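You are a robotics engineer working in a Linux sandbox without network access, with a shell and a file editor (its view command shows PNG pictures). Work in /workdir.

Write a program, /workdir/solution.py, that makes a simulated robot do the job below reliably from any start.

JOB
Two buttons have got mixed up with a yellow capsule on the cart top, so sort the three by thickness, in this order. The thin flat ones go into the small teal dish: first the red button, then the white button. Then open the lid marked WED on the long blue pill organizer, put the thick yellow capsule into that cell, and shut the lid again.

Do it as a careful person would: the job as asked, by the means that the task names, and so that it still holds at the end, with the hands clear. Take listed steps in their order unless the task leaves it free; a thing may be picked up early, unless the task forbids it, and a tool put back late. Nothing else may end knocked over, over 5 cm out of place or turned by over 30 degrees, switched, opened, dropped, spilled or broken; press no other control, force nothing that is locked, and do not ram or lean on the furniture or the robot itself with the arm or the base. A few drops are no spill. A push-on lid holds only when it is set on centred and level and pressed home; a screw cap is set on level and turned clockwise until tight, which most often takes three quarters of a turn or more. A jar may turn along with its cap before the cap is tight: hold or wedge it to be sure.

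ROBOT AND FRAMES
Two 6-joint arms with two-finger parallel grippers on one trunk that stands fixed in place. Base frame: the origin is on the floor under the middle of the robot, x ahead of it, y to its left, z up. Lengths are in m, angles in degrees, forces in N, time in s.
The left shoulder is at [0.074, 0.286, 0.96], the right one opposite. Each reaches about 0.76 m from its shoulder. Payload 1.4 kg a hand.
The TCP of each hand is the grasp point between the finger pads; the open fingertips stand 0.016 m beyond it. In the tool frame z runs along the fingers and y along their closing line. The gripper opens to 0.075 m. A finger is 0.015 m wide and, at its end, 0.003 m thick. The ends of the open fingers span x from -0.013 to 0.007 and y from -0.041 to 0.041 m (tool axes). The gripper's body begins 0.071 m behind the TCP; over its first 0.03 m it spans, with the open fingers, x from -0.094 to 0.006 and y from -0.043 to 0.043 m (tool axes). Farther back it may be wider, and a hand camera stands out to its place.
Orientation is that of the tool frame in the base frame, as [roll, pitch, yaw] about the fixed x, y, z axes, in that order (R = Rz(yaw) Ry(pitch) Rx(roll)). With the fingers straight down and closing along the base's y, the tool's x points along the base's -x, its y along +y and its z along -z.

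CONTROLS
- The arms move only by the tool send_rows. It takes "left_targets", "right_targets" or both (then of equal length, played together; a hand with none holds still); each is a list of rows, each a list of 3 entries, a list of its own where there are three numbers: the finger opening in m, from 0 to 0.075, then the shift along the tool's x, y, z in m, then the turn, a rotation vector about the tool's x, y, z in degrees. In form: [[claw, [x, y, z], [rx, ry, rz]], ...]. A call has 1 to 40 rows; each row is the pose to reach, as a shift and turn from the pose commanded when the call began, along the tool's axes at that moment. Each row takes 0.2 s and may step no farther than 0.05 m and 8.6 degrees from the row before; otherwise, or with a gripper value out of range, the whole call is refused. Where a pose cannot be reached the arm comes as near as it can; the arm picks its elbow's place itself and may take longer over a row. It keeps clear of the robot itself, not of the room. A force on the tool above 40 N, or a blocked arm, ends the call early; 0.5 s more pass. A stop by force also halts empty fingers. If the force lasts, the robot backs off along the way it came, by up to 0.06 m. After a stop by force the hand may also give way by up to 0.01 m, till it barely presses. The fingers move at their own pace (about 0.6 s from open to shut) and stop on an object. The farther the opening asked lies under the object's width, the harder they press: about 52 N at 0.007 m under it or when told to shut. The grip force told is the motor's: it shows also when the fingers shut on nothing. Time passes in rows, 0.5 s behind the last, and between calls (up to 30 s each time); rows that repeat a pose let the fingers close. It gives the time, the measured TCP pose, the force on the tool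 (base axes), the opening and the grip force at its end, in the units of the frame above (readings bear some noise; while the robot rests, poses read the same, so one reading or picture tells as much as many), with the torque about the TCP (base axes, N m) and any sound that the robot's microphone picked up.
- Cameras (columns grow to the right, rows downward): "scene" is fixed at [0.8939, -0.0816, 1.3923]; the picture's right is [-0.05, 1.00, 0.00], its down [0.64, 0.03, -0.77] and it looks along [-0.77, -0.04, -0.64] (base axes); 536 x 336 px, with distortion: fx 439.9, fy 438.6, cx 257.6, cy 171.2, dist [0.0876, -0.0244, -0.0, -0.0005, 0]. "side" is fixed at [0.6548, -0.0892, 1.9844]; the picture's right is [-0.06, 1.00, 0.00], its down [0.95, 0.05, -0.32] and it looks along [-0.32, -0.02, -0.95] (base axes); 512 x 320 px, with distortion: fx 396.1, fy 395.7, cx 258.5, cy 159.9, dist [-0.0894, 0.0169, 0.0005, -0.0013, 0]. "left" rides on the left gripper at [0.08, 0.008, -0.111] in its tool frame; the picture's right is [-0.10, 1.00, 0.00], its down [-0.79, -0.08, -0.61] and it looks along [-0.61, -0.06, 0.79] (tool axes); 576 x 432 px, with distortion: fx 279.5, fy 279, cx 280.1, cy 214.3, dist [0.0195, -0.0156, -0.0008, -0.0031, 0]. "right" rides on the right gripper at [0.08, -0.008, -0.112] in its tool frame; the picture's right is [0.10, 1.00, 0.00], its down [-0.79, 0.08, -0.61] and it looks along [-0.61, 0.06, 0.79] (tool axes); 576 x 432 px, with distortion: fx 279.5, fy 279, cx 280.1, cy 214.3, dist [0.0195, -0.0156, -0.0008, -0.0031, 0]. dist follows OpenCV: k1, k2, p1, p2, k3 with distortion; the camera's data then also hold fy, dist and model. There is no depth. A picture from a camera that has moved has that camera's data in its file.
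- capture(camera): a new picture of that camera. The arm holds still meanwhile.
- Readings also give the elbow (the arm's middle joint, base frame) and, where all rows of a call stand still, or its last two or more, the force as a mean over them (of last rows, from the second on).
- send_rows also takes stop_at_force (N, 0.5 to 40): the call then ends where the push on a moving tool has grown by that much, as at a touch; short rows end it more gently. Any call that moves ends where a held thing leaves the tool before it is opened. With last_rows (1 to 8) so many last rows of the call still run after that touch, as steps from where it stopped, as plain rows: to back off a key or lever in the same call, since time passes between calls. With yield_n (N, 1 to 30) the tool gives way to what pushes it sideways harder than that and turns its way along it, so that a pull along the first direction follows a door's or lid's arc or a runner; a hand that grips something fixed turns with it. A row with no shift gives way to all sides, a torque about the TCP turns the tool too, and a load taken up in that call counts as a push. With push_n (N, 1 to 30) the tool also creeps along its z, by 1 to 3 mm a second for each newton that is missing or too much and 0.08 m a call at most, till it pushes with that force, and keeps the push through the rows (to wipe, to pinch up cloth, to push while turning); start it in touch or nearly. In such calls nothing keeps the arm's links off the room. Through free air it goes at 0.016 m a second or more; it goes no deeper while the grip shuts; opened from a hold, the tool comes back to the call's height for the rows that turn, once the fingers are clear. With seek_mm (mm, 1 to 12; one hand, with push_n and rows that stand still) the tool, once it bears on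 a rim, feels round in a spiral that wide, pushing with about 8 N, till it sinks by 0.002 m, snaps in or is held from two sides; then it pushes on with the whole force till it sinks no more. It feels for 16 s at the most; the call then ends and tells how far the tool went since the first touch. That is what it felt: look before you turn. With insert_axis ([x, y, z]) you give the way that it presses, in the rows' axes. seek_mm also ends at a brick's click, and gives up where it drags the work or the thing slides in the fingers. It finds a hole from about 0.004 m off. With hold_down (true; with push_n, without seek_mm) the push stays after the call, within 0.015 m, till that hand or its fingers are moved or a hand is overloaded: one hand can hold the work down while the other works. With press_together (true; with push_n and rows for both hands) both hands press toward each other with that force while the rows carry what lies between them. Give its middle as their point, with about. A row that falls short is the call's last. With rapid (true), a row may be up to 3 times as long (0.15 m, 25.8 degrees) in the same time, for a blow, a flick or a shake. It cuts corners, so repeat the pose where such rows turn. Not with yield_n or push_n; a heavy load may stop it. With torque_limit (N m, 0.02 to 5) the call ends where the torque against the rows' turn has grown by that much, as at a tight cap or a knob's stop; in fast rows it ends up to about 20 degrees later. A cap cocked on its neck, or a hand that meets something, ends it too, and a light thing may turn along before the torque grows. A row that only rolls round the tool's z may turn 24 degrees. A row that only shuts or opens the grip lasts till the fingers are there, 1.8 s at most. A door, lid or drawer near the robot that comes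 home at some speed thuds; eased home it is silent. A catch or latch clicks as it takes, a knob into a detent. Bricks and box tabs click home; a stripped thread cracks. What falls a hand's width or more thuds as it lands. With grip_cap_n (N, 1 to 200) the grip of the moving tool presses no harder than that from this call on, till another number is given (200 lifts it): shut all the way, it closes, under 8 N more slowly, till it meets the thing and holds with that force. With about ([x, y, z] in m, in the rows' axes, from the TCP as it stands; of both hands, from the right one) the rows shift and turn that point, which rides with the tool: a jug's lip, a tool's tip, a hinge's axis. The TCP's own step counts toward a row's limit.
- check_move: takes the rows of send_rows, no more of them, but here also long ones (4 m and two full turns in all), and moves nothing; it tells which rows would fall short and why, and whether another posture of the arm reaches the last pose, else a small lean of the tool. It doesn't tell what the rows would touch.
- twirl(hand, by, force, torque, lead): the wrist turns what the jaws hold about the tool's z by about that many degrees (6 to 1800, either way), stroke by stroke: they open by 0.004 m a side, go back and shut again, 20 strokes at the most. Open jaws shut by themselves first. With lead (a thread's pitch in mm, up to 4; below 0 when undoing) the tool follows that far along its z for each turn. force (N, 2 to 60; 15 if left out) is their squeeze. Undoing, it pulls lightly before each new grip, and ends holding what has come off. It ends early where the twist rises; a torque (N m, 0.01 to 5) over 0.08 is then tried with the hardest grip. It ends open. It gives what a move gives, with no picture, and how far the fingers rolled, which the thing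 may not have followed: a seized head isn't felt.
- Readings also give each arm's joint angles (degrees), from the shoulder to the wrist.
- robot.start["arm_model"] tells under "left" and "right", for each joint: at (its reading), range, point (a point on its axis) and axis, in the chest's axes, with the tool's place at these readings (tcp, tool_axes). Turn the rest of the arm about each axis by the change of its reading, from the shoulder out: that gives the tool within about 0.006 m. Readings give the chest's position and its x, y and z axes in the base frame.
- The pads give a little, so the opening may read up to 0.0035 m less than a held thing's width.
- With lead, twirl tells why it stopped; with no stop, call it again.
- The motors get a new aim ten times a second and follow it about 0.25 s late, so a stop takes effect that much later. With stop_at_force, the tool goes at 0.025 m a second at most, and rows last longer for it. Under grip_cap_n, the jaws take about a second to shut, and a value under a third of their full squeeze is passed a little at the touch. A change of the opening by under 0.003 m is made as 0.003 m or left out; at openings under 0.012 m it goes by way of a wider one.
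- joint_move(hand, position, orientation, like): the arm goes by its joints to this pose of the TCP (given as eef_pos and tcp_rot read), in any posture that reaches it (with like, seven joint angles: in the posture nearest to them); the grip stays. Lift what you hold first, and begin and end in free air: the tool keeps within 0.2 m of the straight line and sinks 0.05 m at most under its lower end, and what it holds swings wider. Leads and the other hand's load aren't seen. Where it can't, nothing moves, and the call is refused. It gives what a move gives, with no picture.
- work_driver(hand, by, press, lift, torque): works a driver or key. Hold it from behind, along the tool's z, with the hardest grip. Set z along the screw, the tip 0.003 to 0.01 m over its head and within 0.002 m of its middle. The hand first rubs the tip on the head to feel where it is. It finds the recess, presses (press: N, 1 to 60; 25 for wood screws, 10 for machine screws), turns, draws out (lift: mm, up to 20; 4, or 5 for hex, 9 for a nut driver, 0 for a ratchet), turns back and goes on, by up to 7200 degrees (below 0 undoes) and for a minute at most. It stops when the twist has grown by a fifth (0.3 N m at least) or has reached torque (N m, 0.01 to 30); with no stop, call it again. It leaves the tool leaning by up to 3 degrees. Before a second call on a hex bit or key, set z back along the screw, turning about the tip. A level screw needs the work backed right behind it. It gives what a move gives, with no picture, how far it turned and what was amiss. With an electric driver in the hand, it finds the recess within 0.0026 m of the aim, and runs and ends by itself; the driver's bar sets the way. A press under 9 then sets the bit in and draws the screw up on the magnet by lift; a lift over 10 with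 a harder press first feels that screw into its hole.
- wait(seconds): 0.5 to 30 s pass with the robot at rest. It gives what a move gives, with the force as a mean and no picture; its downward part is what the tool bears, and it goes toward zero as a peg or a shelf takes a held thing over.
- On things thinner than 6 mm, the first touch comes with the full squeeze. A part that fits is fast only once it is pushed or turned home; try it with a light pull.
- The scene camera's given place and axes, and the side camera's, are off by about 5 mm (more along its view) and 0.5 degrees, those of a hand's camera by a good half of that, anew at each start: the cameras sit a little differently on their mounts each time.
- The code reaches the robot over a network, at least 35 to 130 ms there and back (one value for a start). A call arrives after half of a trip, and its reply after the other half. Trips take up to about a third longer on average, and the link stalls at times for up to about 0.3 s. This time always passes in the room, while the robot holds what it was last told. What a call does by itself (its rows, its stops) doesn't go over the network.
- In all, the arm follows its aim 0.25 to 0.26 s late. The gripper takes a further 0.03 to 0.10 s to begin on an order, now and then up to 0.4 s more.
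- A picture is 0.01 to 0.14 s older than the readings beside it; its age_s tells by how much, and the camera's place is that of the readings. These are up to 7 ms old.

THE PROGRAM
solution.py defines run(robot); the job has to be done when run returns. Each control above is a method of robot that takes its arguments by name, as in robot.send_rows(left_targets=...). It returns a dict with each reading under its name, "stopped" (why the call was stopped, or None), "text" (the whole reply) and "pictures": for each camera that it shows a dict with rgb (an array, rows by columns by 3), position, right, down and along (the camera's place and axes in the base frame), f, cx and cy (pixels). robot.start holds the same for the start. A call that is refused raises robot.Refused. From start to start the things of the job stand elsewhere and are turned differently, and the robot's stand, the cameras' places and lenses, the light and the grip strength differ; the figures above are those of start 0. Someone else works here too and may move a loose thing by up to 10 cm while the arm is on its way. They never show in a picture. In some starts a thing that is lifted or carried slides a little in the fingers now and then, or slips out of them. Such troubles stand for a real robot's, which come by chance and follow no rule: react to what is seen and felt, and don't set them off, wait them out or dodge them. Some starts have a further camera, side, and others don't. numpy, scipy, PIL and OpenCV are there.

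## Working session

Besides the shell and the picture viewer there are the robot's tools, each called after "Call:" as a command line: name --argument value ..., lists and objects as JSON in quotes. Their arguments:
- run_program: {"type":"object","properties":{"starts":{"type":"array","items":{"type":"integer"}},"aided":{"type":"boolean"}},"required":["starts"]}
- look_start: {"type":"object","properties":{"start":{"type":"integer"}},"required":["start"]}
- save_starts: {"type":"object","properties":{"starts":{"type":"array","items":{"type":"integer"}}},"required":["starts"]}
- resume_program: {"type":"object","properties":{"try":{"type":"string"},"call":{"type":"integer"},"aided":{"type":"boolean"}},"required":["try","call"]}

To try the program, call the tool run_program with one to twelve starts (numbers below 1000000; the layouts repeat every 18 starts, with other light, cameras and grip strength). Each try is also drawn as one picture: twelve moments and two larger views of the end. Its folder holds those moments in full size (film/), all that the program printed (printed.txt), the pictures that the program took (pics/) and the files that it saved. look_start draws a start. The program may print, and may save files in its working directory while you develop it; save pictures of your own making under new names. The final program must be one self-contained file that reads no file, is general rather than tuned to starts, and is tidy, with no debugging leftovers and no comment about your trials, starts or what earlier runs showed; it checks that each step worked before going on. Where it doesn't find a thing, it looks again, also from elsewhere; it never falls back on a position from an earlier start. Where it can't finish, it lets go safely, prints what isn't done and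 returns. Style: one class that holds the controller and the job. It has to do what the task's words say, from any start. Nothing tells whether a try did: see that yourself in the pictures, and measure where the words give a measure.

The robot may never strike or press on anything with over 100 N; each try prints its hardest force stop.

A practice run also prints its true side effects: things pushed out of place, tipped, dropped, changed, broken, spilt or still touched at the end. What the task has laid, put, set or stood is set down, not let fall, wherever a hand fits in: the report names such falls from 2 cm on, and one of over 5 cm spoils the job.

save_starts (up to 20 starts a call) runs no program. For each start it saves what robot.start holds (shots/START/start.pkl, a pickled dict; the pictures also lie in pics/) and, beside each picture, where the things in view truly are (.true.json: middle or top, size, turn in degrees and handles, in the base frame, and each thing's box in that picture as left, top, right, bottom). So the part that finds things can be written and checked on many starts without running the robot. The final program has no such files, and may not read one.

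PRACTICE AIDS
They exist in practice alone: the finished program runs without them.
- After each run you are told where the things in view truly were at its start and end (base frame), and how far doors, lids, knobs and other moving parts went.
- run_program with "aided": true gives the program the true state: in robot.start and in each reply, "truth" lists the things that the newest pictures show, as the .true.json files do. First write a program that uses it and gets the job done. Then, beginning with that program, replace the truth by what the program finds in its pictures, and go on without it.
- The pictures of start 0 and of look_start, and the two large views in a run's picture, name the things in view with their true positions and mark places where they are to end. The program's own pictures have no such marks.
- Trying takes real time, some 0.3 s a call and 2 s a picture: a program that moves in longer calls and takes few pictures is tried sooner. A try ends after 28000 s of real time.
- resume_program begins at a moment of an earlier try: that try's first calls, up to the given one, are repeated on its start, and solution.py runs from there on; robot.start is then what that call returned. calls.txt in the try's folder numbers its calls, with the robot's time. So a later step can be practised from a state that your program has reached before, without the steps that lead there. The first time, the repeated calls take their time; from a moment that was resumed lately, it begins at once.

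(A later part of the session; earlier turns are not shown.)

```bash
cd /workdir && cat src/c_motion.py src/d_plan.py src/dev.py exp/all.py
```

```text
    # ---- Moving ----

    def forward(self, hand, angles):
        """The tool's pose as it would be read at these joint angles, and its Jacobian."""
        arm = self.arms[hand]
        spin, shift, points, axes = np.eye(3), np.zeros(3), [], []
        for point, axis, change in zip(arm.points, arm.axes, angles - arm.angles):
            points.append(spin @ point + shift)
            axes.append(spin @ axis)
            step = from_vector(axis * change)
            shift, spin = shift + spin @ (point - step @ point), spin @ step
        position = spin @ arm.tcp + shift
        return position, spin @ arm.tool, np.c_[np.cross(axes, position - np.array(points)), axes].T

    def inverse(self, hand, pose, angles):
        """Joint angles within the limits that come nearest to a pose, its position first."""
        low, high = (self.arms[hand].limits + [1.5, -1.5]).T
        weight = np.repeat([1.0, 0.1], 3)
        for _ in range(40):
            position, tool, jacobian = self.forward(hand, angles)
            miss = weight * np.r_[pose[0] - position, cv2.Rodrigues(pose[1] @ tool.T)[0].ravel()]
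            jacobian = weight[:, None] * jacobian
            for _ in range(2):
                step = np.degrees(np.linalg.solve(jacobian.T @ jacobian + 1e-5 * np.eye(6), jacobian.T @ miss))
                jacobian = jacobian * ~((angles <= low) & (step < 0) | (angles >= high) & (step > 0))
            angles = np.clip(angles + step / max(1.0, np.abs(step).max() / 15), low, high)
            if np.abs(step).max() < 0.005:
                break
        return angles

    def joint_angles(self, hand):
        angles = np.array(self.reading[hand + "_joint angles"])[self.arms[hand].joints]
        return self.inverse(hand, self.read_pose(hand), angles)

    def pose(self, hand):
        """Where the tool truly is, as far as the pictures have told."""
        position, tool = self.read_pose(hand)
        return position + self.error[hand][:3] / 1000, from_vector(self.error[hand][3:]) @ tool

    def as_read(self, hand, pose):
        return pose[0] - self.error[hand][:3] / 1000, from_vector(-self.error[hand][3:]) @ pose[1]

    def send(self, hand, aims, **options):
        """Command a hand through these poses. Tells whether it went all the way."""
        arm = self.arms[hand]
        for first in range(0, len(aims), 40):
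            batch, (position, tool) = aims[first:first + 40], arm.aim
            rows = [[arm.gap, (tool.T @ (p - position)).tolist(), to_vector(tool.T @ r).tolist()] for p, r in batch]
            reply = self.robot.send_rows(**{hand + "_targets": rows}, **options)
            self.reading.update(reply)
            self.clicked |= "click" in str(reply.get("heard"))
            if reply["stopped"] or "out of reach" in reply["text"]:
                for halted in HANDS if reply["stopped"] else [hand]:
                    self.arms[halted].aim = self.read_pose(halted)
                return False
            arm.aim = batch[-1]
        return True

    def feels_load(self, hand):
        return self.reading[hand + "_grasp_force"] > 1.3

    def glide(self, hand, poses, speed=0.1, touching=False):
        """Move along straight lines through true poses. Each joint is led by as much as it
        trails in its direction, which is learnt anew from every move through free air.
        A thing that only stirred in the fingers is carried on."""
        arm = self.arms[hand]
        here, way = self.read_pose(hand), [self.joint_angles(hand)]
        for goal in (self.as_read(hand, pose) for pose in poses):
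            for pose in between(here, goal, 0.2 * speed, 6.0):
                angles = self.inverse(hand, pose, way[-1])
                way += list(np.linspace(way[-1], angles, int(np.abs(angles - way[-1])[:4].max() / 4) + 2)[1:])
            here = goal
        aims = [arm.aim]
        for before, angles in zip(way, way[1:]):
            arm.rising = np.where(np.abs(angles - before) > 0.1, angles > before, arm.rising)
            led = np.clip(angles + np.choose(arm.rising, arm.lead), *(arm.limits + [0.5, -0.5]).T)
            aims += between(aims[-1], self.forward(hand, led)[:2], 0.045, 8.0)
        last = aims.pop()
        aims += [between(aims[-1], last, 1.0, 360.0, 4)[2]] + [last] * 4
        for _ in range(4):
            if self.send(hand, aims[1:]):
                break
            if touching or "held thing" not in str(self.reading["stopped"]) or not self.feels_load(hand):
                return False
            nearest = np.argmin([np.linalg.norm(aim[0] - arm.aim[0]) for aim in aims[:-1]])
            aims = [arm.aim] + between(arm.aim, aims[nearest], 0.02, 6.0) + aims[nearest + 1:]
        else:
            return False
        if not touching:
            lead = np.clip(led - self.joint_angles(hand), -2.5, 2.5)
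            arm.lead[arm.rising, np.arange(6)] = lead
            arm.lead[1 - arm.rising, np.arange(6)] = np.where(
                arm.rising, np.minimum(arm.lead[0], lead), np.maximum(arm.lead[1], lead))
        return True

    def settle(self, hand, pose, within=0.0008, speed=0.05):
        """Bring the tool onto a true pose in free air."""
        for _ in range(4):
            if not self.glide(hand, [pose], speed):
                return False
            if np.linalg.norm(self.pose(hand)[0] - pose[0]) < within:
                return True
        return np.linalg.norm(self.pose(hand)[0] - pose[0]) < within + 0.003

    def grip(self, hand, gap, force=200.0, rows=3):
        arm = self.arms[hand]
        arm.gap = gap
        return self.send(hand, [arm.aim] * rows, grip_cap_n=force)

    def look(self, camera, names=SMALL):
        view = self.make_view(camera, self.robot.capture(camera=camera)["pictures"][camera])
        if camera in HANDS and not self.arms[camera].calibrated:
            self.calibrate_camera(view)
            view.position, view.axes = self.camera_pose(view, view.error)
        return self.measure(view, names)

    def tip(self, hand, tip=TIP):
        position, tool = self.pose(hand)
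        return position + tool @ tip

    def on_organizer(self, point):
        """Points of the organizer's frame in the room."""
        x, y, yaw = self.things[ORGANIZER]
        return point @ turn("z", yaw).T + [x, y, self.top]

    def in_organizer(self, point):
        return (point - self.on_organizer(np.zeros(3))) @ turn("z", self.things[ORGANIZER][2])

    def bear(self, hand, force, briefly=False):
        """Press on what the tool touches, by leading each soft joint as this force needs.
        A long lead is taken back within the call, or the arm would count as blocked."""
        arm = self.arms[hand]
        angles = self.joint_angles(hand)
        torque = self.forward(hand, angles)[2][:3].T @ force
        lead = np.choose(torque > 0, arm.lead) * np.tanh(np.abs(torque) / 0.2) + torque / JOINT_STIFFNESS
        if not briefly:
            lead /= max(np.abs(lead).max() / MOST_LEAD, 1.0)
        pose = self.forward(hand, np.clip(angles + lead, *(arm.limits + [0.5, -0.5]).T))[:2]
        aims = between(arm.aim, pose, 0.004, 2.0) + [pose]
        return self.send(hand, aims + briefly * ([pose] + between(pose, arm.aim, 0.01, 4.0)))

    # ---- Planning ----

    def reach(self, hand, pose):
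        """Joint angles for a true pose, and the degrees that they have to spare (below 0: out of reach)."""
        arm, (position, tool) = self.arms[hand], self.as_read(hand, pose)
        angles = self.inverse(hand, (position, tool), np.r_[arm.angles[:-1], 0.0])
        reached = self.forward(hand, angles)
        miss = 1000 * np.linalg.norm(reached[0] - position) + np.linalg.norm(to_vector(reached[1] @ tool.T))
        return angles, min(np.abs(angles[:, None] - arm.limits).min(), angles[ELBOW] - LEAST_BEND) - miss

    def clearance(self, pose, gap, ignored):
        """How far a hand keeps from the things, and its body from the cart top."""
        points = hand_points(gap) @ pose[1].T + pose[0]
        room = [points[hand_points(gap)[:, 2] < -0.03, 2] - self.top]
        for name, place in self.things.items():
            if name in ignored:
                continue
            local = (points - [*place[:2], self.floor_under(name, place)]) @ from_vector(place[2] * UP)
            if name == ORGANIZER:
                on_lid = (local - [HINGE_X, self.cell_y, HINGE_Z]) @ turn("y", self.lid_angle)
                room.append(box_distance(local, [HINGE_X - LID_LENGTH, -BODY[1], -1], [*BODY[:2], LID_TOP]))
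                room.append(box_distance(on_lid, [-LID_LENGTH, -LID_WIDTH / 2, 0], [0, LID_WIDTH / 2, 0]))
            elif name == DISH:
                upright = np.c_[np.hypot(local[:, 0], local[:, 1]), local[:, 2]]
                room.append(box_distance(upright, [DISH_FOOT + 0.006, -1], [DISH_RADIUS, DISH_HEIGHT]))
            else:
                room.append(box_distance(local, np.r_[SOLIDS[name].min(0)[:2], -1], SOLIDS[name].max(0)))
        return min(distances.min() for distances in room)

    def crowding(self, pose, gap):
        """How far a hand comes into the zone around whatever stands on the left of the cart top."""
        if ORGANIZER not in self.things:
            return 0.0
        points = hand_points(gap) @ pose[1].T + pose[0]
        outside = np.c_[self.things[ORGANIZER][0] - 0.1 - points[:, 0], self.free_to - points[:, 1]]
        return max(0.055 - box_distance(outside, -np.inf, 0.0).min(), 0.0)

    def choose(self, hand, options, ignored=(), spare=8.0):
        """The option whose pose the hand reaches with the most room and at the least cost."""
        for option in options:
            option.room = self.clearance(option.pose, option.gap, ignored)
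            option.merit = 1000 * min(option.room, 0.012) - 250 * self.crowding(option.pose, option.gap) - option.cost
        best = None
        for option in sorted(options, key=lambda o: -o.merit):
            if option.room < -0.002 or best and option.merit <= best.merit:
                continue
            left_over = self.reach(hand, option.pose)[1]
            option.merit -= max(spare - left_over, 0)
            option.left_over = left_over
            if left_over > 2 and (not best or option.merit > best.merit):
                best = option
        return best

    def travel(self, hand, goal, height=0.05, ignored=()):
        """Go up, across and down to a true pose, by the lowest way that keeps clear."""
        start, first, last = self.pose(hand), self.joint_angles(hand), self.reach(hand, goal)[0]
        tilt, gap = from_vector(self.error[hand][3:]), self.arms[hand].gap
        shares = np.linspace(0, 1, 13)
        spins = [tilt @ self.forward(hand, first + share * (last - first))[1] for share in shares]
        tips = [pose[0] + pose[1] @ TIP for pose in (start, goal)]
        best, best_merit = None, -np.inf
        for rise, pull in product((0, 0.02, 0.05, 0.08), (0, 0.04, 0.08)):
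            way = tips[0] + np.outer(shares, tips[1] - tips[0]) - np.outer(np.sin(np.pi * shares), [pull, 0, 0])
            way[:, 2] = np.maximum(way[:, 2], self.top + height + rise)
            poses = [tip_pose(*pair) for pair in zip(way, spins)]
            rooms = [min(self.clearance(p, gap, ignored), 0.012) - 0.25 * self.crowding(p, gap) for p in poses]
            merit = sum(rooms) - 0.1 * rise - 0.15 * pull
            if merit > best_merit:
                best, best_merit = poses, merit
        return self.glide(hand, best + [goal], 0.12)

    def plan_grasp(self, hand, name):
        """A pose with the fingertips on the cart top on either side of a small thing,
        if possible unlike those that have just failed."""
        x, y, yaw = self.things[name]
        point = np.array([x, y, self.floor_under(name, self.things[name])])
        headings = [(heading, 0) for heading in range(-150, 151, 15)]
        if name == CAPSULE:
            headings = [((yaw + skew + flip + 180) % 360 - 180, skew)
                        for skew in (0, -12, 12, -24, 24, -36, 36) for flip in (0, 180)]
        gaps = (0.034, 0.024) if name == CAPSULE else (0.046, 0.036)
        options = [SimpleNamespace(name=name, hand=hand, gap=gap, heading=heading, lean=lean,
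                                   pose=tip_pose(point, hand_axes(heading, lean)),
                                   cost=0.15 * abs(lean - 12) + 0.02 * abs(heading) + 0.006 * skew ** 2 + 2 * (gap < gaps[0]))
                   for (heading, skew), lean, gap in product(headings, (-6, 3, 12, 20, 28, 36), gaps)]
        for option, failed in product(options, self.tried):
            option.cost += 4 * (abs(option.heading - failed.heading) + abs(option.lean - failed.lean) < 14)
        return self.choose(hand, options, ignored=[name])

    def plan_dish(self, grasp):
        """A pose with the fingertips on the dish's floor, beside what lies there already."""
        middle = np.r_[self.things[DISH][:2], self.top + DISH_FLOOR]
        options = []
        for heading, lean, ahead in product(range(-60, 91, 15), (3, 12, 20, 28, 36, 44), (-0.015, 0.015)):
            point = middle + turn("z", heading) @ [ahead, 0, 0]
            overlap = sum(max(0.029 - np.hypot(*(place - point)[:2]), 0)
                          for name, place in self.things.items() if name in SMALL)
            options.append(SimpleNamespace(
                gap=0.034, heading=heading, pose=tip_pose(point, hand_axes(heading, lean)),
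                cost=0.15 * abs(lean - grasp.lean) + 0.02 * abs(heading - grasp.heading) + 1000 * overlap))
        return self.choose(grasp.hand, options, spare=22)

    def plan_aside(self, grasp):
        """A free place before the organizer that both hands reach, and where the lid's catch stays in reach."""
        heading, options = self.things[ORGANIZER][2], []
        for y, lean in product((-0.12, -0.09, -0.065, 0.045, 0.07), (12, 20, 28, 36)):
            point = self.on_organizer([-0.068, self.cell_y + y, 0])
            options.append(SimpleNamespace(
                gap=grasp.gap, heading=heading, pose=tip_pose(point, hand_axes(heading, lean)),
                cost=0.15 * abs(lean - grasp.lean) + 100 * max(abs(point[1]) - 0.1, 0) + 10 * abs(y)))
        return self.choose(grasp.hand, options, ignored=[grasp.name])

    def plan_at_cell(self, hand, point, gap, poses, ignored=(ORGANIZER,), spare=8.0, tip=TIP):
        """Tool axes for work at a point reckoned from the cell, out of (heading, lean, roll, cost)."""
        options = [SimpleNamespace(gap=gap, axes=hand_axes(*pose[:3]), cost=pose[3]) for pose in poses]
        for option in options:
            option.pose = self.at_cell(point, option, tip)
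        return self.choose(hand, options, ignored, spare)

    def plan_cell(self, grasp):
        """The hand leans far enough to keep its sloping fingers off the open lid."""
        return self.plan_at_cell(grasp.hand, [0, 0, 0.013], 0.01,
                                 [(0, lean, 0, 0.3 * lean) for lean in range(22, 39, 2)], (ORGANIZER, CAPSULE), 15)

import pickle, time
_print = print
LOG = []
def print(*a):
    line = ' '.join(map(str, a)); LOG.append(line)
    if __name__ == '__main__' and 'sys' in globals() or line.startswith(('Stopped', 'KEYS')): _print(line)
np.set_printoptions(precision=1, suppress=True, linewidth=200)
KEY = {RED: 'button', WHITE: 'button', CAPSULE: 'capsule', DISH: 'dish', ORGANIZER: 'organizer'}
def rays_px(v,r): return cv2.projectPoints(np.c_[r,np.ones(len(r))],np.zeros(3),np.zeros(3),v.matrix,v.dist)[0].reshape(-1,2)
def overlay(c,v,sc=2,gamma=0.7,title=''):
    im=(255*(np.clip(v.rgb,0,255)/255)**gamma).astype(np.uint8)[:,:,::-1]
    im=cv2.resize(im,None,fx=sc,fy=sc,interpolation=cv2.INTER_CUBIC)
    P=lambda px:np.round(((px+.5)*sc-.5)*16).astype(np.int32)
    for n,p in c.things.items():
        for s in c.solids(n,p,c.floor_under(n,p)):
            h=silhouette(s,v.position,v.axes)
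            if np.abs(h).max()<1.7: cv2.polylines(im,[P(rays_px(v,h))],True,(0,255,0) if n in v.found else (255,255,255),1,cv2.LINE_AA,4)
    R=[f.seen[0] for f in v.found.values()]+list(getattr(v,'tipdebug',[0,0,[]])[2])
    if v.camera in HANDS:
        a=c.arms[v.camera]
        for s in finger_solids(c.reading[v.camera+'_finger_gap'],FINGER[:2]):
            cv2.polylines(im,[P(rays_px(v,silhouette(s,a.camera_place,a.camera_axes)))],True,(255,255,0),1,cv2.LINE_AA,4)
    for r in R:
        for p in P(rays_px(v,r)): cv2.circle(im,tuple(map(int,p)),14,(255,0,255),-1,cv2.LINE_AA,4)
    cv2.putText(im,title,(4,40),0,1,(0,255,255),2)
    return im

class Spy:
    def __init__(s, robot):
        s.r, s.start, s.Refused, s.n, s.truth = robot, robot.start, robot.Refused, 0, robot.start.get('truth') or []
        s.keys = set(); s.known = {}
    def __getattr__(s, k):
        def f(**kw):
            s.n += 1
            o = getattr(s.r, k)(**kw)
            s.truth = o.get('truth') or s.truth
            for t in o.get('truth') or []:
                if 'centre' in t and t['name'].endswith(('button', 'capsule', 'dish', 'organizer')):
                    old = s.known.setdefault(t['name'], [])
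                    if not any(np.hypot(*np.subtract(p, t['centre'])[:2]) < 0.006 for p in old):
                        old.append(t['centre']); print(f'   #{s.n} AT', t['name'], t['centre'], t['yaw'])
            extra = [l for l in o['text'].split('\n') if l and not l.startswith(('left', 'right', 'time_s', 'chest', 'stops so far')) or 'reach' in l]
            if k != 'capture' and (extra or o['stopped']): print(f'   #{s.n} |', '' if o['stopped'] else extra, str(o['stopped'] or '')[:90], o.get('heard') or '')
            s.keys |= set(o)
            return o
        return f

class Dev(PillSorter):
    def __init__(self, robot):
        self.shots, self.moves = [], []
        super().__init__(Spy(robot))
    def true(self, key):
        return [t for t in self.robot.truth if t['name'].endswith(key)]
    def state(self):
        o, l = self.true('organizer'), self.true('wednesday lid')
        others = [(t['name'].split()[-2], t['now']) for t in self.true('day lid') if 'wednes' not in t['name'] and abs(t['now']) > 0.5]
        return f"org {[(t['centre'], t['yaw'], t['tilt']) for t in o]} lid {[t['now'] for t in l]} {others or ''}"
    def make_view(self, camera, picture):
        v = super().make_view(camera, picture); v.picture = picture
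        return v
    def measure(self, view, *a, **k):
        import copy
        before = copy.deepcopy({k: v for k, v in self.__dict__.items() if k not in ('robot', 'shots', 'reading', 'moves')})
        before['reading'] = {k: v for k, v in self.reading.items() if k not in ('pictures', 'truth')}
        v = super().measure(view, *a, **k)
        n = self.robot.n
        self.shots.append((n, v.camera, v.picture, before, self.robot.truth, a))
        line = f'#{n} look {v.camera} err {self.error[v.camera]} {"A" if v.anchored else ""}'
        off = np.zeros(2)
        o = self.true('organizer')
        if o and ORGANIZER in self.things: off = (self.things[ORGANIZER][:2] - o[0]['centre'][:2]) * 1000
        for name in v.found:
            T = self.true(KEY[name]); line += f' {name[:3]}'
            if T:
                t = min(T, key=lambda t: np.hypot(*(self.things[name][:2] - t['centre'][:2])))
                line += f"{(self.things[name][:2] - t['centre'][:2]) * 1000 - off * (name != ORGANIZER)}"
            else: line += f'{self.things[name] * [1000, 1000, 1]}'
        if hasattr(v, 'tipdebug'): line += f' tips {v.tipdebug[0]} {self.arms[v.camera].calibrated}'
        print(line)
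        cv2.imwrite(f'o{n:03d}_{v.camera}.jpg', overlay(self, v, title=f'{n} {v.camera}'))
        return v
    def choose(self, hand, options, *a, **k):
        b = super().choose(hand, options, *a, **k)
        print('   plan', hand, b and {k: (round(float(v), 3) if np.isscalar(v) and not isinstance(v, str) else v) for k, v in vars(b).items() if k not in ('pose', 'hand', 'cost', 'axes')}, b and f'lean {np.degrees(np.arccos(-b.pose[1][2,2])):.0f} head {np.degrees(np.arctan2(b.pose[1][1,2],b.pose[1][0,2])):.0f}')
        return b
    def measure_lid(self, view):
        super().measure_lid(view); print('   LID', self.lid_angle, self.state())
    def cell_is_filled(self, view):
        r = super().cell_is_filled(view); print('   FILLED', r, view.yellow, [(t['centre'], t['yaw']) for t in self.true('capsule')]); return r
    def bear(self, hand, force, **k):
        ok = super().bear(hand, force, **k)
        print(f"#{self.robot.n} bear {hand} {force} F {self.reading[hand+'_force']} tip {(self.tip(hand)-self.on_organizer(np.zeros(3)))*1000}", self.state())
        return ok
    def glide(self, hand, poses, *a, **k):
        ok = super().glide(hand, poses, *a, **k)
        p, R = self.pose(hand)
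        print(f"#{self.robot.n} t={self.reading['time_s']} {hand} tip to {(poses[-1][0]+poses[-1][1]@TIP-self.top*UP)*1000} miss {(p-poses[-1][0])*1000} {np.linalg.norm(to_vector(R@poses[-1][1].T)):.1f}deg F {self.reading[hand+'_force']} {'' if ok else 'NOT OK'}")
        return ok
    def send(self, hand, aims, **k):
        ok = super().send(hand, aims, **k)
        q = self.joint_angles(hand); qa = self.inverse(hand, self.arms[hand].aim, q)
        J = self.forward(hand, q)[2]
        self.moves.append((self.robot.n, hand, qa, q, np.array(self.reading[hand+'_joint angles']), np.r_[self.reading[hand+'_force'], self.reading[hand+'_ft_torque']], J, self.arms[hand].rising.copy()))
        return ok
    def grip(self, hand, *a, **k):
        r = super().grip(hand, *a, **k)
        print(f"#{self.robot.n} {hand} grip {a} -> {self.reading[hand+'_finger_gap']} {self.reading[hand+'_grasp_force']}", f'tip {self.in_organizer(self.tip(hand))*1000}' if ORGANIZER in self.things else '', self.state() if hand == 'left' else '')
        return r
    def dump(self):
        open('log.txt', 'w').write('\n'.join(LOG) + '\n')
        pickle.dump((self.robot.start, self.shots, self.moves), open('shots.pkl', 'wb'))
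for _n in 'survey sort_button pick_up put_in_dish set_aside open_lid hold_organizer undo_catch swing_lid fill_cell put_in_cell lower_lid press_lid shut_lid'.split():
    def _f(self, *a, _n=_n, **k):
        print(f'== {_n}', *[x for x in a if isinstance(x, (str, float))], f'#{self.robot.n}')
        return getattr(PillSorter, _n)(self, *a, **k)
    setattr(Dev, _n, _f)
def run(robot):
    c = Dev(robot)
    try: job(c)
    finally:
        c.dump(); print('KEYS', 'calls', c.robot.n, 'cpu', round(time.process_time()))
def job(c):
    c.work()
```

```bash
cd /workdir && cat summ.sh rp.py mkres.py crops.py ed.py; ls runs | tail -20
```

```text
#!/bin/sh
# summ.sh RUN : short digest of each start's log
for d in runs/$1_start*; do echo "--- $d: $(grep -c '== pick_up' $d/log.txt) picks, $(grep -c '== undo' $d/log.txt) catches, $(grep -c '== press_lid' $d/log.txt) presses"; grep -E " \| |NOT OK|Stopped|LID|FILLED|\('(thurs|tues|fri|mon)day" $d/log.txt | cut -c1-170 | sed 's/the commanded pose.*//' | head -${2:-12}; done
# rp.py run:n ... replays looks offline with the current vision code -> view/a.png ; run:all prints all
import sys,glob,copy
src=''.join(open(f).read() for f in ['src/a_head.py','src/a_init.py','src/b_vision.py','src/c_motion.py']+sorted(glob.glob('src/[de]_*.py'))+['src/dev.py'])
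exec(src)
from mont import mont
_c={}
def load(run):
    run,_,st=str(run).partition('s')
    d=glob.glob(f'runs/{int(run):03d}_start{st or "*"}')[0]
    if d not in _c: _c[d]=pickle.load(open(d+'/shots.pkl','rb'))
    return _c[d]
def restore(run,n):
    S,shots,M=load(run)
    n,cam,pic,before,truth,args=[s for s in shots if s[0]==int(n)][-1]
    c=PillSorter(SimpleNamespace(start=S)); c.__dict__.update(copy.deepcopy(before))
    return c,c.make_view(cam,pic),truth,args
def report(c,v,truth):
    line=f'{v.camera} err {c.error[v.camera]} {"A" if v.anchored else ""}'
    tr=lambda k:[t for t in truth if t['name'].endswith(k)]
    off=(c.things[ORGANIZER][:2]-tr('organizer')[0]['centre'][:2])*1000 if tr('organizer') else 0
    for name in v.found:
        T=tr(KEY[name]); line+=' '+name[:3]
        if T:
            t=min(T,key=lambda t:np.hypot(*(c.things[name][:2]-t['centre'][:2])))
            line+=f"{(c.things[name][:2]-t['centre'][:2])*1000-off*(name!=ORGANIZER)}"
    return line
if __name__=='__main__':
    ims=[]
    for a in sys.argv[1:]:
        run,n=a.split(':')
        for k in ([s[0] for s in load(run)[1]] if n=='all' else n.split(',')):
            c,v,truth,args=restore(run,k)
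            c.measure(v,*args); print(run,k,report(c,v,truth))
            if n!='all':
                for x in getattr(v,'debug',[]): print('    ',x[0],x[1]*[1000,1000,1],np.round(x[2:],2).tolist())
                ims.append(cv2.resize(overlay(c,v,title=f'{run}:{k}'),None,fx=.65,fy=.65,interpolation=cv2.INTER_AREA))
    if ims: cv2.imwrite('view/a.png',mont(ims,2))
# mkres.py run(s start) n exp/x.py : solution.py that continues from the look at call n (resume_program try, call=n)
exec(open('rp.py').read().split("if __name__")[0])
import base64,os,zlib
S,shots,M=load(sys.argv[1]); before=[s for s in shots if s[0]==int(sys.argv[2])][-1][3]
blob=base64.b64encode(zlib.compress(pickle.dumps(before))).decode()
open('/tmp/res.py','w').write(f'''
import base64, zlib
def run(robot):
    c = Dev.__new__(Dev); c.shots, c.moves, c.robot = [], [], Spy(robot); c.robot.n = {sys.argv[2]}
    c.__dict__.update(pickle.loads(zlib.decompress(base64.b64decode("{blob}"))))
    c.reading.update({{k: v for k, v in robot.start.items() if k != "pictures"}})
    try: job(c)
    finally: c.dump(); print('KEYS', 'calls', c.robot.n)
''')
os.system(f'./build.sh src/dev.py /tmp/res.py {sys.argv[3]}')
# crops.py name run:n,... : zoomed crops around the true place of a small thing + its score
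exec(open('rp.py').read().split("if __name__")[0])
name={'cap':CAPSULE,'red':RED,'white':WHITE}[sys.argv[1]]
ims=[]
for a in sys.argv[2:]:
    run,n=a.split(':')
    for k in n.split(','):
        c,v,truth,args=restore(run,k); c.measure(v,SMALL)
        T=[t for t in truth if t['name'].endswith(KEY[name])]
        p=np.r_[c.things[name][:2],0.805] if name in c.things else np.array(T[0]['centre'])
        x,y=to_pixels(v,p).astype(int); r=int(2.0*0.0125*v.focal/((p-v.position)@v.axes[:,2]))+4
        pad=lambda im:cv2.copyMakeBorder(im,200,200,200,200,cv2.BORDER_CONSTANT)[y+200-r:y+200+r,x+200-r:x+200+r]
        a=cv2.resize(pad(v.rgb.astype(np.uint8)[:,:,::-1]),(220,220),interpolation=cv2.INTER_CUBIC)
        s=pad(cv2.GaussianBlur(v.scores[name],(0,0),0.8)); s=cv2.resize(np.clip(128+2*s,0,255).astype(np.uint8),(220,220),interpolation=cv2.INTER_CUBIC)
        im=np.vstack([a,cv2.cvtColor(s,cv2.COLOR_GRAY2BGR)]); cv2.putText(im,f'{run}:{k} {name in v.found}',(2,14),0,.5,(0,255,255),1); ims.append(im)
        print(run,k,name in v.found,[(np.round(x[2:],2).tolist()) for x in v.debug if x[0]==name])
cv2.imwrite('view/a.png',mont(ims,6))
H,I,V,M,P,J,D=['src/'+f for f in 'a_head.py a_init.py b_vision.py c_motion.py d_plan.py e_job.py dev.py'.split()]
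def sub(f,old,new):
    s=open(f).read(); assert s.count(old)==1,(f,old,s.count(old)); open(f,'w').write(s.replace(old,new))
def span(f,a,b,new):
    s=open(f).read(); assert s.count(a)==1,(a,s.count(a)); i=s.index(a); j=s.index(b,i) if b else len(s); open(f,'w').write(s[:i]+new+s[j:])
021_start7
022_start0
023_start0
024_start0
024_start1
024_start2
024_start3
025_start1
026_start1
027_start2
027_start4
027_start5
027_start6
028_start4
029_start10
029_start11
029_start12
029_start13
029_start7
029_start8
```

```bash
cd /workdir && cut -c1-220 runs/029_start8/log.txt | grep -v "tip to" | head -70
```

```text
== survey #0
#0 look scene err [-0.  -0.  -0.5  0.   0.   0. ] A org[-13.6   0.8] dis[-0.5 -0.7]
   #1 AT coat button [0.393, 0.104, 0.802] -163.0
   #1 AT pill dish [0.575, -0.138, 0.81] -54.0
   #1 AT coat button [0.385, 0.058, 0.802] -109.0
   #1 AT fish oil capsule [0.389, 0.224, 0.805] -31.0
   #1 AT morning pill organizer [0.47, 0.113, 0.812] -90.0
   plan right {'gap': 0.075, 'room': 0.1, 'merit': 6.0, 'left_over': 16.487} lean 30 head 0
#3 look right err [-23.1   5.5  -3.   -0.5  -2.2  -0.6] A org[-11.8   1.2] dis[-1.9 -1.9] red[0.6 0.6] whi[0.1 0.4] cap[0.4 1.5] tips [ 7.4 -2.  -1.7] False
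#4 right grip (0.075,) -> 0.075 0.0 tip [-93.2   0.9 118.3] 
   plan right {'gap': 0.075, 'room': 0.042, 'merit': 12.0, 'left_over': 12.481} lean 25 head 0
#6 look right err [-19.4   6.   -0.8  -0.8  -2.5  -0.2] A org[-15.2   1.3] dis[-0.  -2.7] tips [ 7.6 -1.9 -2.1] True
== sort_button red button #6
== pick_up red button #6
   plan right {'gap': 0.075, 'room': 0.11, 'merit': 7.5, 'left_over': 10.488} lean 25 head 0
#8 look right err [-17.    7.1  -1.9  -0.6  -2.2  -0.4] A org[-13.6   1. ] dis[-1.  -2.5] red[0.3 0.8] whi[0.2 0.4] cap[1.1 1.1]
   plan left {'name': 'red button', 'gap': 0.036, 'heading': 0.0, 'lean': 12.0, 'room': 0.011, 'merit': 9.229, 'left_over': 53.709} lean 12 head 0
   plan right {'name': 'red button', 'gap': 0.046, 'heading': 30.0, 'lean': 20.0, 'room': 0.011, 'merit': 8.773, 'left_over': 31.486} lean 20 head 30
   plan left {'gap': 0.034, 'heading': -30.0, 'room': 0.0, 'merit': -8.005, 'left_over': 19.372} lean 44 head -30
   plan right {'gap': 0.034, 'heading': 30.0, 'room': 0.011, 'merit': 7.757, 'left_over': 60.522} lean 44 head 30
#9 right grip (0.046,) -> 0.0459 0.0 tip [-93.7  -7.3 111.4] 
#11 look right err [-17.5   5.7  -0.1  -0.5  -1.7  -0.3] A org[-13.5   0.6] red[0.6 2.1] whi[0.1 1. ] cap[1.  2.4]
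#13 look right err [-17.6   5.2  -0.2  -0.4  -1.5  -0.4] A org[-13.4   0.8] red[0.6 2.2]
#17 right grip (0.0, 25.0) -> 0.024 26.4 tip [-74.9  -5.4   4.7] 
   plan right {'gap': 0.034, 'heading': 30.0, 'room': 0.011, 'merit': 7.757, 'left_over': 61.132} lean 44 head 30
== put_in_dish red button #18
   #19 AT coat button [0.39, -0.043, 0.835] -163.0
   plan right {'gap': 0.034, 'heading': 30.0, 'room': 0.011, 'merit': 7.757, 'left_over': 61.132} lean 44 head 30
   #20 AT coat button [0.584, -0.139, 0.841] -163.0
#21 look right err [-15.9   6.5  -0.8  -0.8  -2.9  -0.4] A org[ 625.6 -340.9  128.2] dis[-16.8  -3. ]
#25 right grip (0.034,) -> 0.0336 0.1 tip [197.  -86.6   6.8] 
   plan right {'gap': 0.034, 'room': 0.098, 'merit': 7.5, 'left_over': 5.544} lean 25 head 0
#28 look right err [-16.1   6.6   1.3  -0.6  -2.9  -0.4]  dis[-12.6   6.2] red[-11.9   5.9]
== sort_button white button #28
== pick_up white button #28
   plan right {'gap': 0.034, 'room': 0.117, 'merit': 12.0, 'left_over': 5.563} lean 10 head 0
#30 look right err [-16.1   9.3  -1.8  -0.6  -2.5   0.7] A org[-14.7   5.3] dis[ 2.4 -0.5] red[ 2.6 -0.9]
   plan right {'gap': 0.034, 'room': 0.163, 'merit': 7.5, 'left_over': 15.444} lean 25 head 0
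#32 look right err [-16.1   9.3  -1.8  -0.6  -2.5   0.7] 
   plan right {'gap': 0.034, 'room': 0.12, 'merit': 9.0, 'left_over': 16.052} lean 20 head 0
#34 look right err [-15.2   5.8   0.3  -1.   -2.4   0.3]  dis[1.8 1.3] red[2.3 1.6]
   plan right {'gap': 0.034, 'room': 0.113, 'merit': 0.0, 'left_over': 21.928} lean 50 head 0
#36 look right err [-15.2   5.8   0.3  -1.   -2.4   0.3] 
   plan right {'gap': 0.034, 'room': 0.161, 'merit': 6.0, 'left_over': 13.875} lean 30 head 0
#38 look right err [-15.2   5.8   0.3  -1.   -2.4   0.3] 
   plan right {'gap': 0.034, 'room': 0.126, 'merit': 1.5, 'left_over': 19.375} lean 45 head 0
#40 look right err [-15.2   5.8   0.3  -1.   -2.4   0.3] 
   plan right {'gap': 0.034, 'room': 0.168, 'merit': 12.0, 'left_over': 12.751} lean 10 head 0
#42 look right err [-15.6   5.7   0.1  -1.6  -2.    0.5]  dis[1.8 1.1] red[2.7 1.8]
Stopped, as the white button is nowhere to be seen. Not done: put the white button into the dish, open the WED lid, put the capsule into the WED cell, shut the WED lid.
```

```bash
cd /workdir && python3 rp.py 29s8:21,28,30,32
```

```text
29s8 21 right err [-15.9   6.5  -0.8  -0.8  -2.9  -0.4] A org dis[-16.8  -3. ]
     white button [ 580.  -103.1 -157.9] [1.0, 0.09, 0.28, 65.4]
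     white button [ 642.3 -128.6   -7.2] [1.0, 0.22, 0.52, 49.63]
     white button [628.9 -61.8  99.7] [1.03, 0.52, 0.42, 21.55]
     white button [ 583.6 -102.  -133.5] [0.99, 0.16, 0.36, 56.1]
     white button [ 642.1 -132.4  -29.6] [1.01, 0.19, 0.32, 46.63]
     white button [628.5 -61.7  77.5] [1.05, 0.66, 0.49, 23.27]
     white button [ 569.3  -64.3 -156.1] [1.14, 0.2, 0.14, 16.72]
     white button [ 604.2 -157.1 -215.6] [1.29, 0.24, 0.13, 22.78]
     white button [ 558.3 -167.5 -136.7] [1.23, 0.1, 0.05, 13.77]
     white button [ 554.3 -115.4  291.8] [0.98, 0.26, 0.37, 11.55]
29s8 28 right err [-16.1   6.6   1.3  -0.6  -2.9  -0.4]  dis[-12.6   6.2] red[-11.9   5.9]
     red button [ 569.  -137.3 -165.9] [0.97, 0.92, 1.0, 127.75]
     red button [ 568.8 -137.3 -169.5] [0.98, 0.94, 1.0, 125.1]
     white button [ 600.3 -100.8  204.4] [1.03, 0.2, 0.29, 80.87]
     white button [ 832.3 -144.    71. ] [1.07, 0.31, 0.22, 46.49]
     white button [ 804.6 -206.    33.6] [1.02, 0.05, 0.07, 41.8]
     white button [ 833.3 -142.8  105.5] [1.05, 0.34, 0.24, 41.3]
     white button [ 743.1 -122.3  164.2] [1.0, 0.18, 0.36, 37.32]
     white button [ 886.   -93.8 -188.7] [1.08, 0.0, 0.0, 42.2]
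     white button [ 601.3 -166.7 -178.2] [1.16, 0.14, 0.1, 39.25]
     white button [ 552.6 -169.9  140.4] [1.18, 0.21, 0.16, 35.37]
     white button [ 601.8 -101.9    7.5] [1.08, 0.23, 0.24, 53.22]
     white button [885.2 -91.5 -80.9] [1.08, 0.0, 0.0, 36.28]
     white button [ 831.5 -145.3   83. ] [1.08, 0.39, 0.27, 26.4]
     white button [ 602.  -166.1 -103.8] [1.18, 0.14, 0.1, 33.81]
     white button [ 834.  -140.4   71.6] [1.06, 0.34, 0.26, 21.01]
     white button [ 744.9 -122.6  169.1] [1.0, 0.29, 0.57, 20.64]
     white button [ 548.8 -167.1  146.2] [1.25, 0.16, 0.11, 26.81]
     white button [ 721.   -67.7 -134.9] [0.99, 0.13, 0.29, 20.89]
29s8 30 right err [-16.1   9.3  -1.8  -0.6  -2.5   0.7] A org[-14.7   5.3] dis[ 2.4 -0.5] red[ 2.6 -0.9]
     red button [ 571.1 -137.5  178.6] [0.93, 0.81, 0.95, 122.99]
     red button [ 570.6 -137.3  150.4] [0.95, 0.89, 1.0, 121.4]
     white button [ 631.3 -112.   196.4] [0.99, 0.22, 0.53, 87.08]
     white button [ 616.1 -178.5  163.6] [1.0, 0.13, 0.43, 94.16]
     white button [ 732.3 -116.4  106.3] [1.01, 0.23, 0.28, 38.22]
     white button [ 835.4 -157.5  140.5] [1.0, 0.27, 0.47, 31.93]
     white button [ 552.3 -169.4   37.2] [1.1, 0.34, 0.25, 33.86]
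     white button [ 805.9 -202.9   64.2] [1.06, 0.38, 0.27, 28.79]
     white button [ 827.4 -155.3  171.6] [1.1, 0.4, 0.26, 17.4]
     white button [ 615.9 -180.1  141.4] [0.99, 0.2, 0.45, 53.27]
     white button [ 627.2 -129.4  103.5] [1.02, 0.3, 0.3, 50.12]
     white button [ 732.  -117.5  145.5] [1.01, 0.32, 0.39, 25.99]
     white button [ 552.2 -169.2  166.9] [1.1, 0.32, 0.25, 34.25]
     white button [ 562.2 -133.6  146.4] [1.28, 0.22, 0.14, 22.22]
29s8 32 right err [-16.1   9.3  -1.8  -0.6  -2.5   0.7] 
     white button [ 650.4 -304.4  208.6] [1.1, 0.1, 0.05, 30.51]
     white button [ 612.8 -328.3 -178. ] [1.1, 0.1, 0.06, 27.79]
     white button [ 656.8 -302.2  -13.9] [1.14, 0.14, 0.06, 27.3]
     white button [ 610.7 -325.8 -167.1] [1.11, 0.11, 0.06, 23.6]
```

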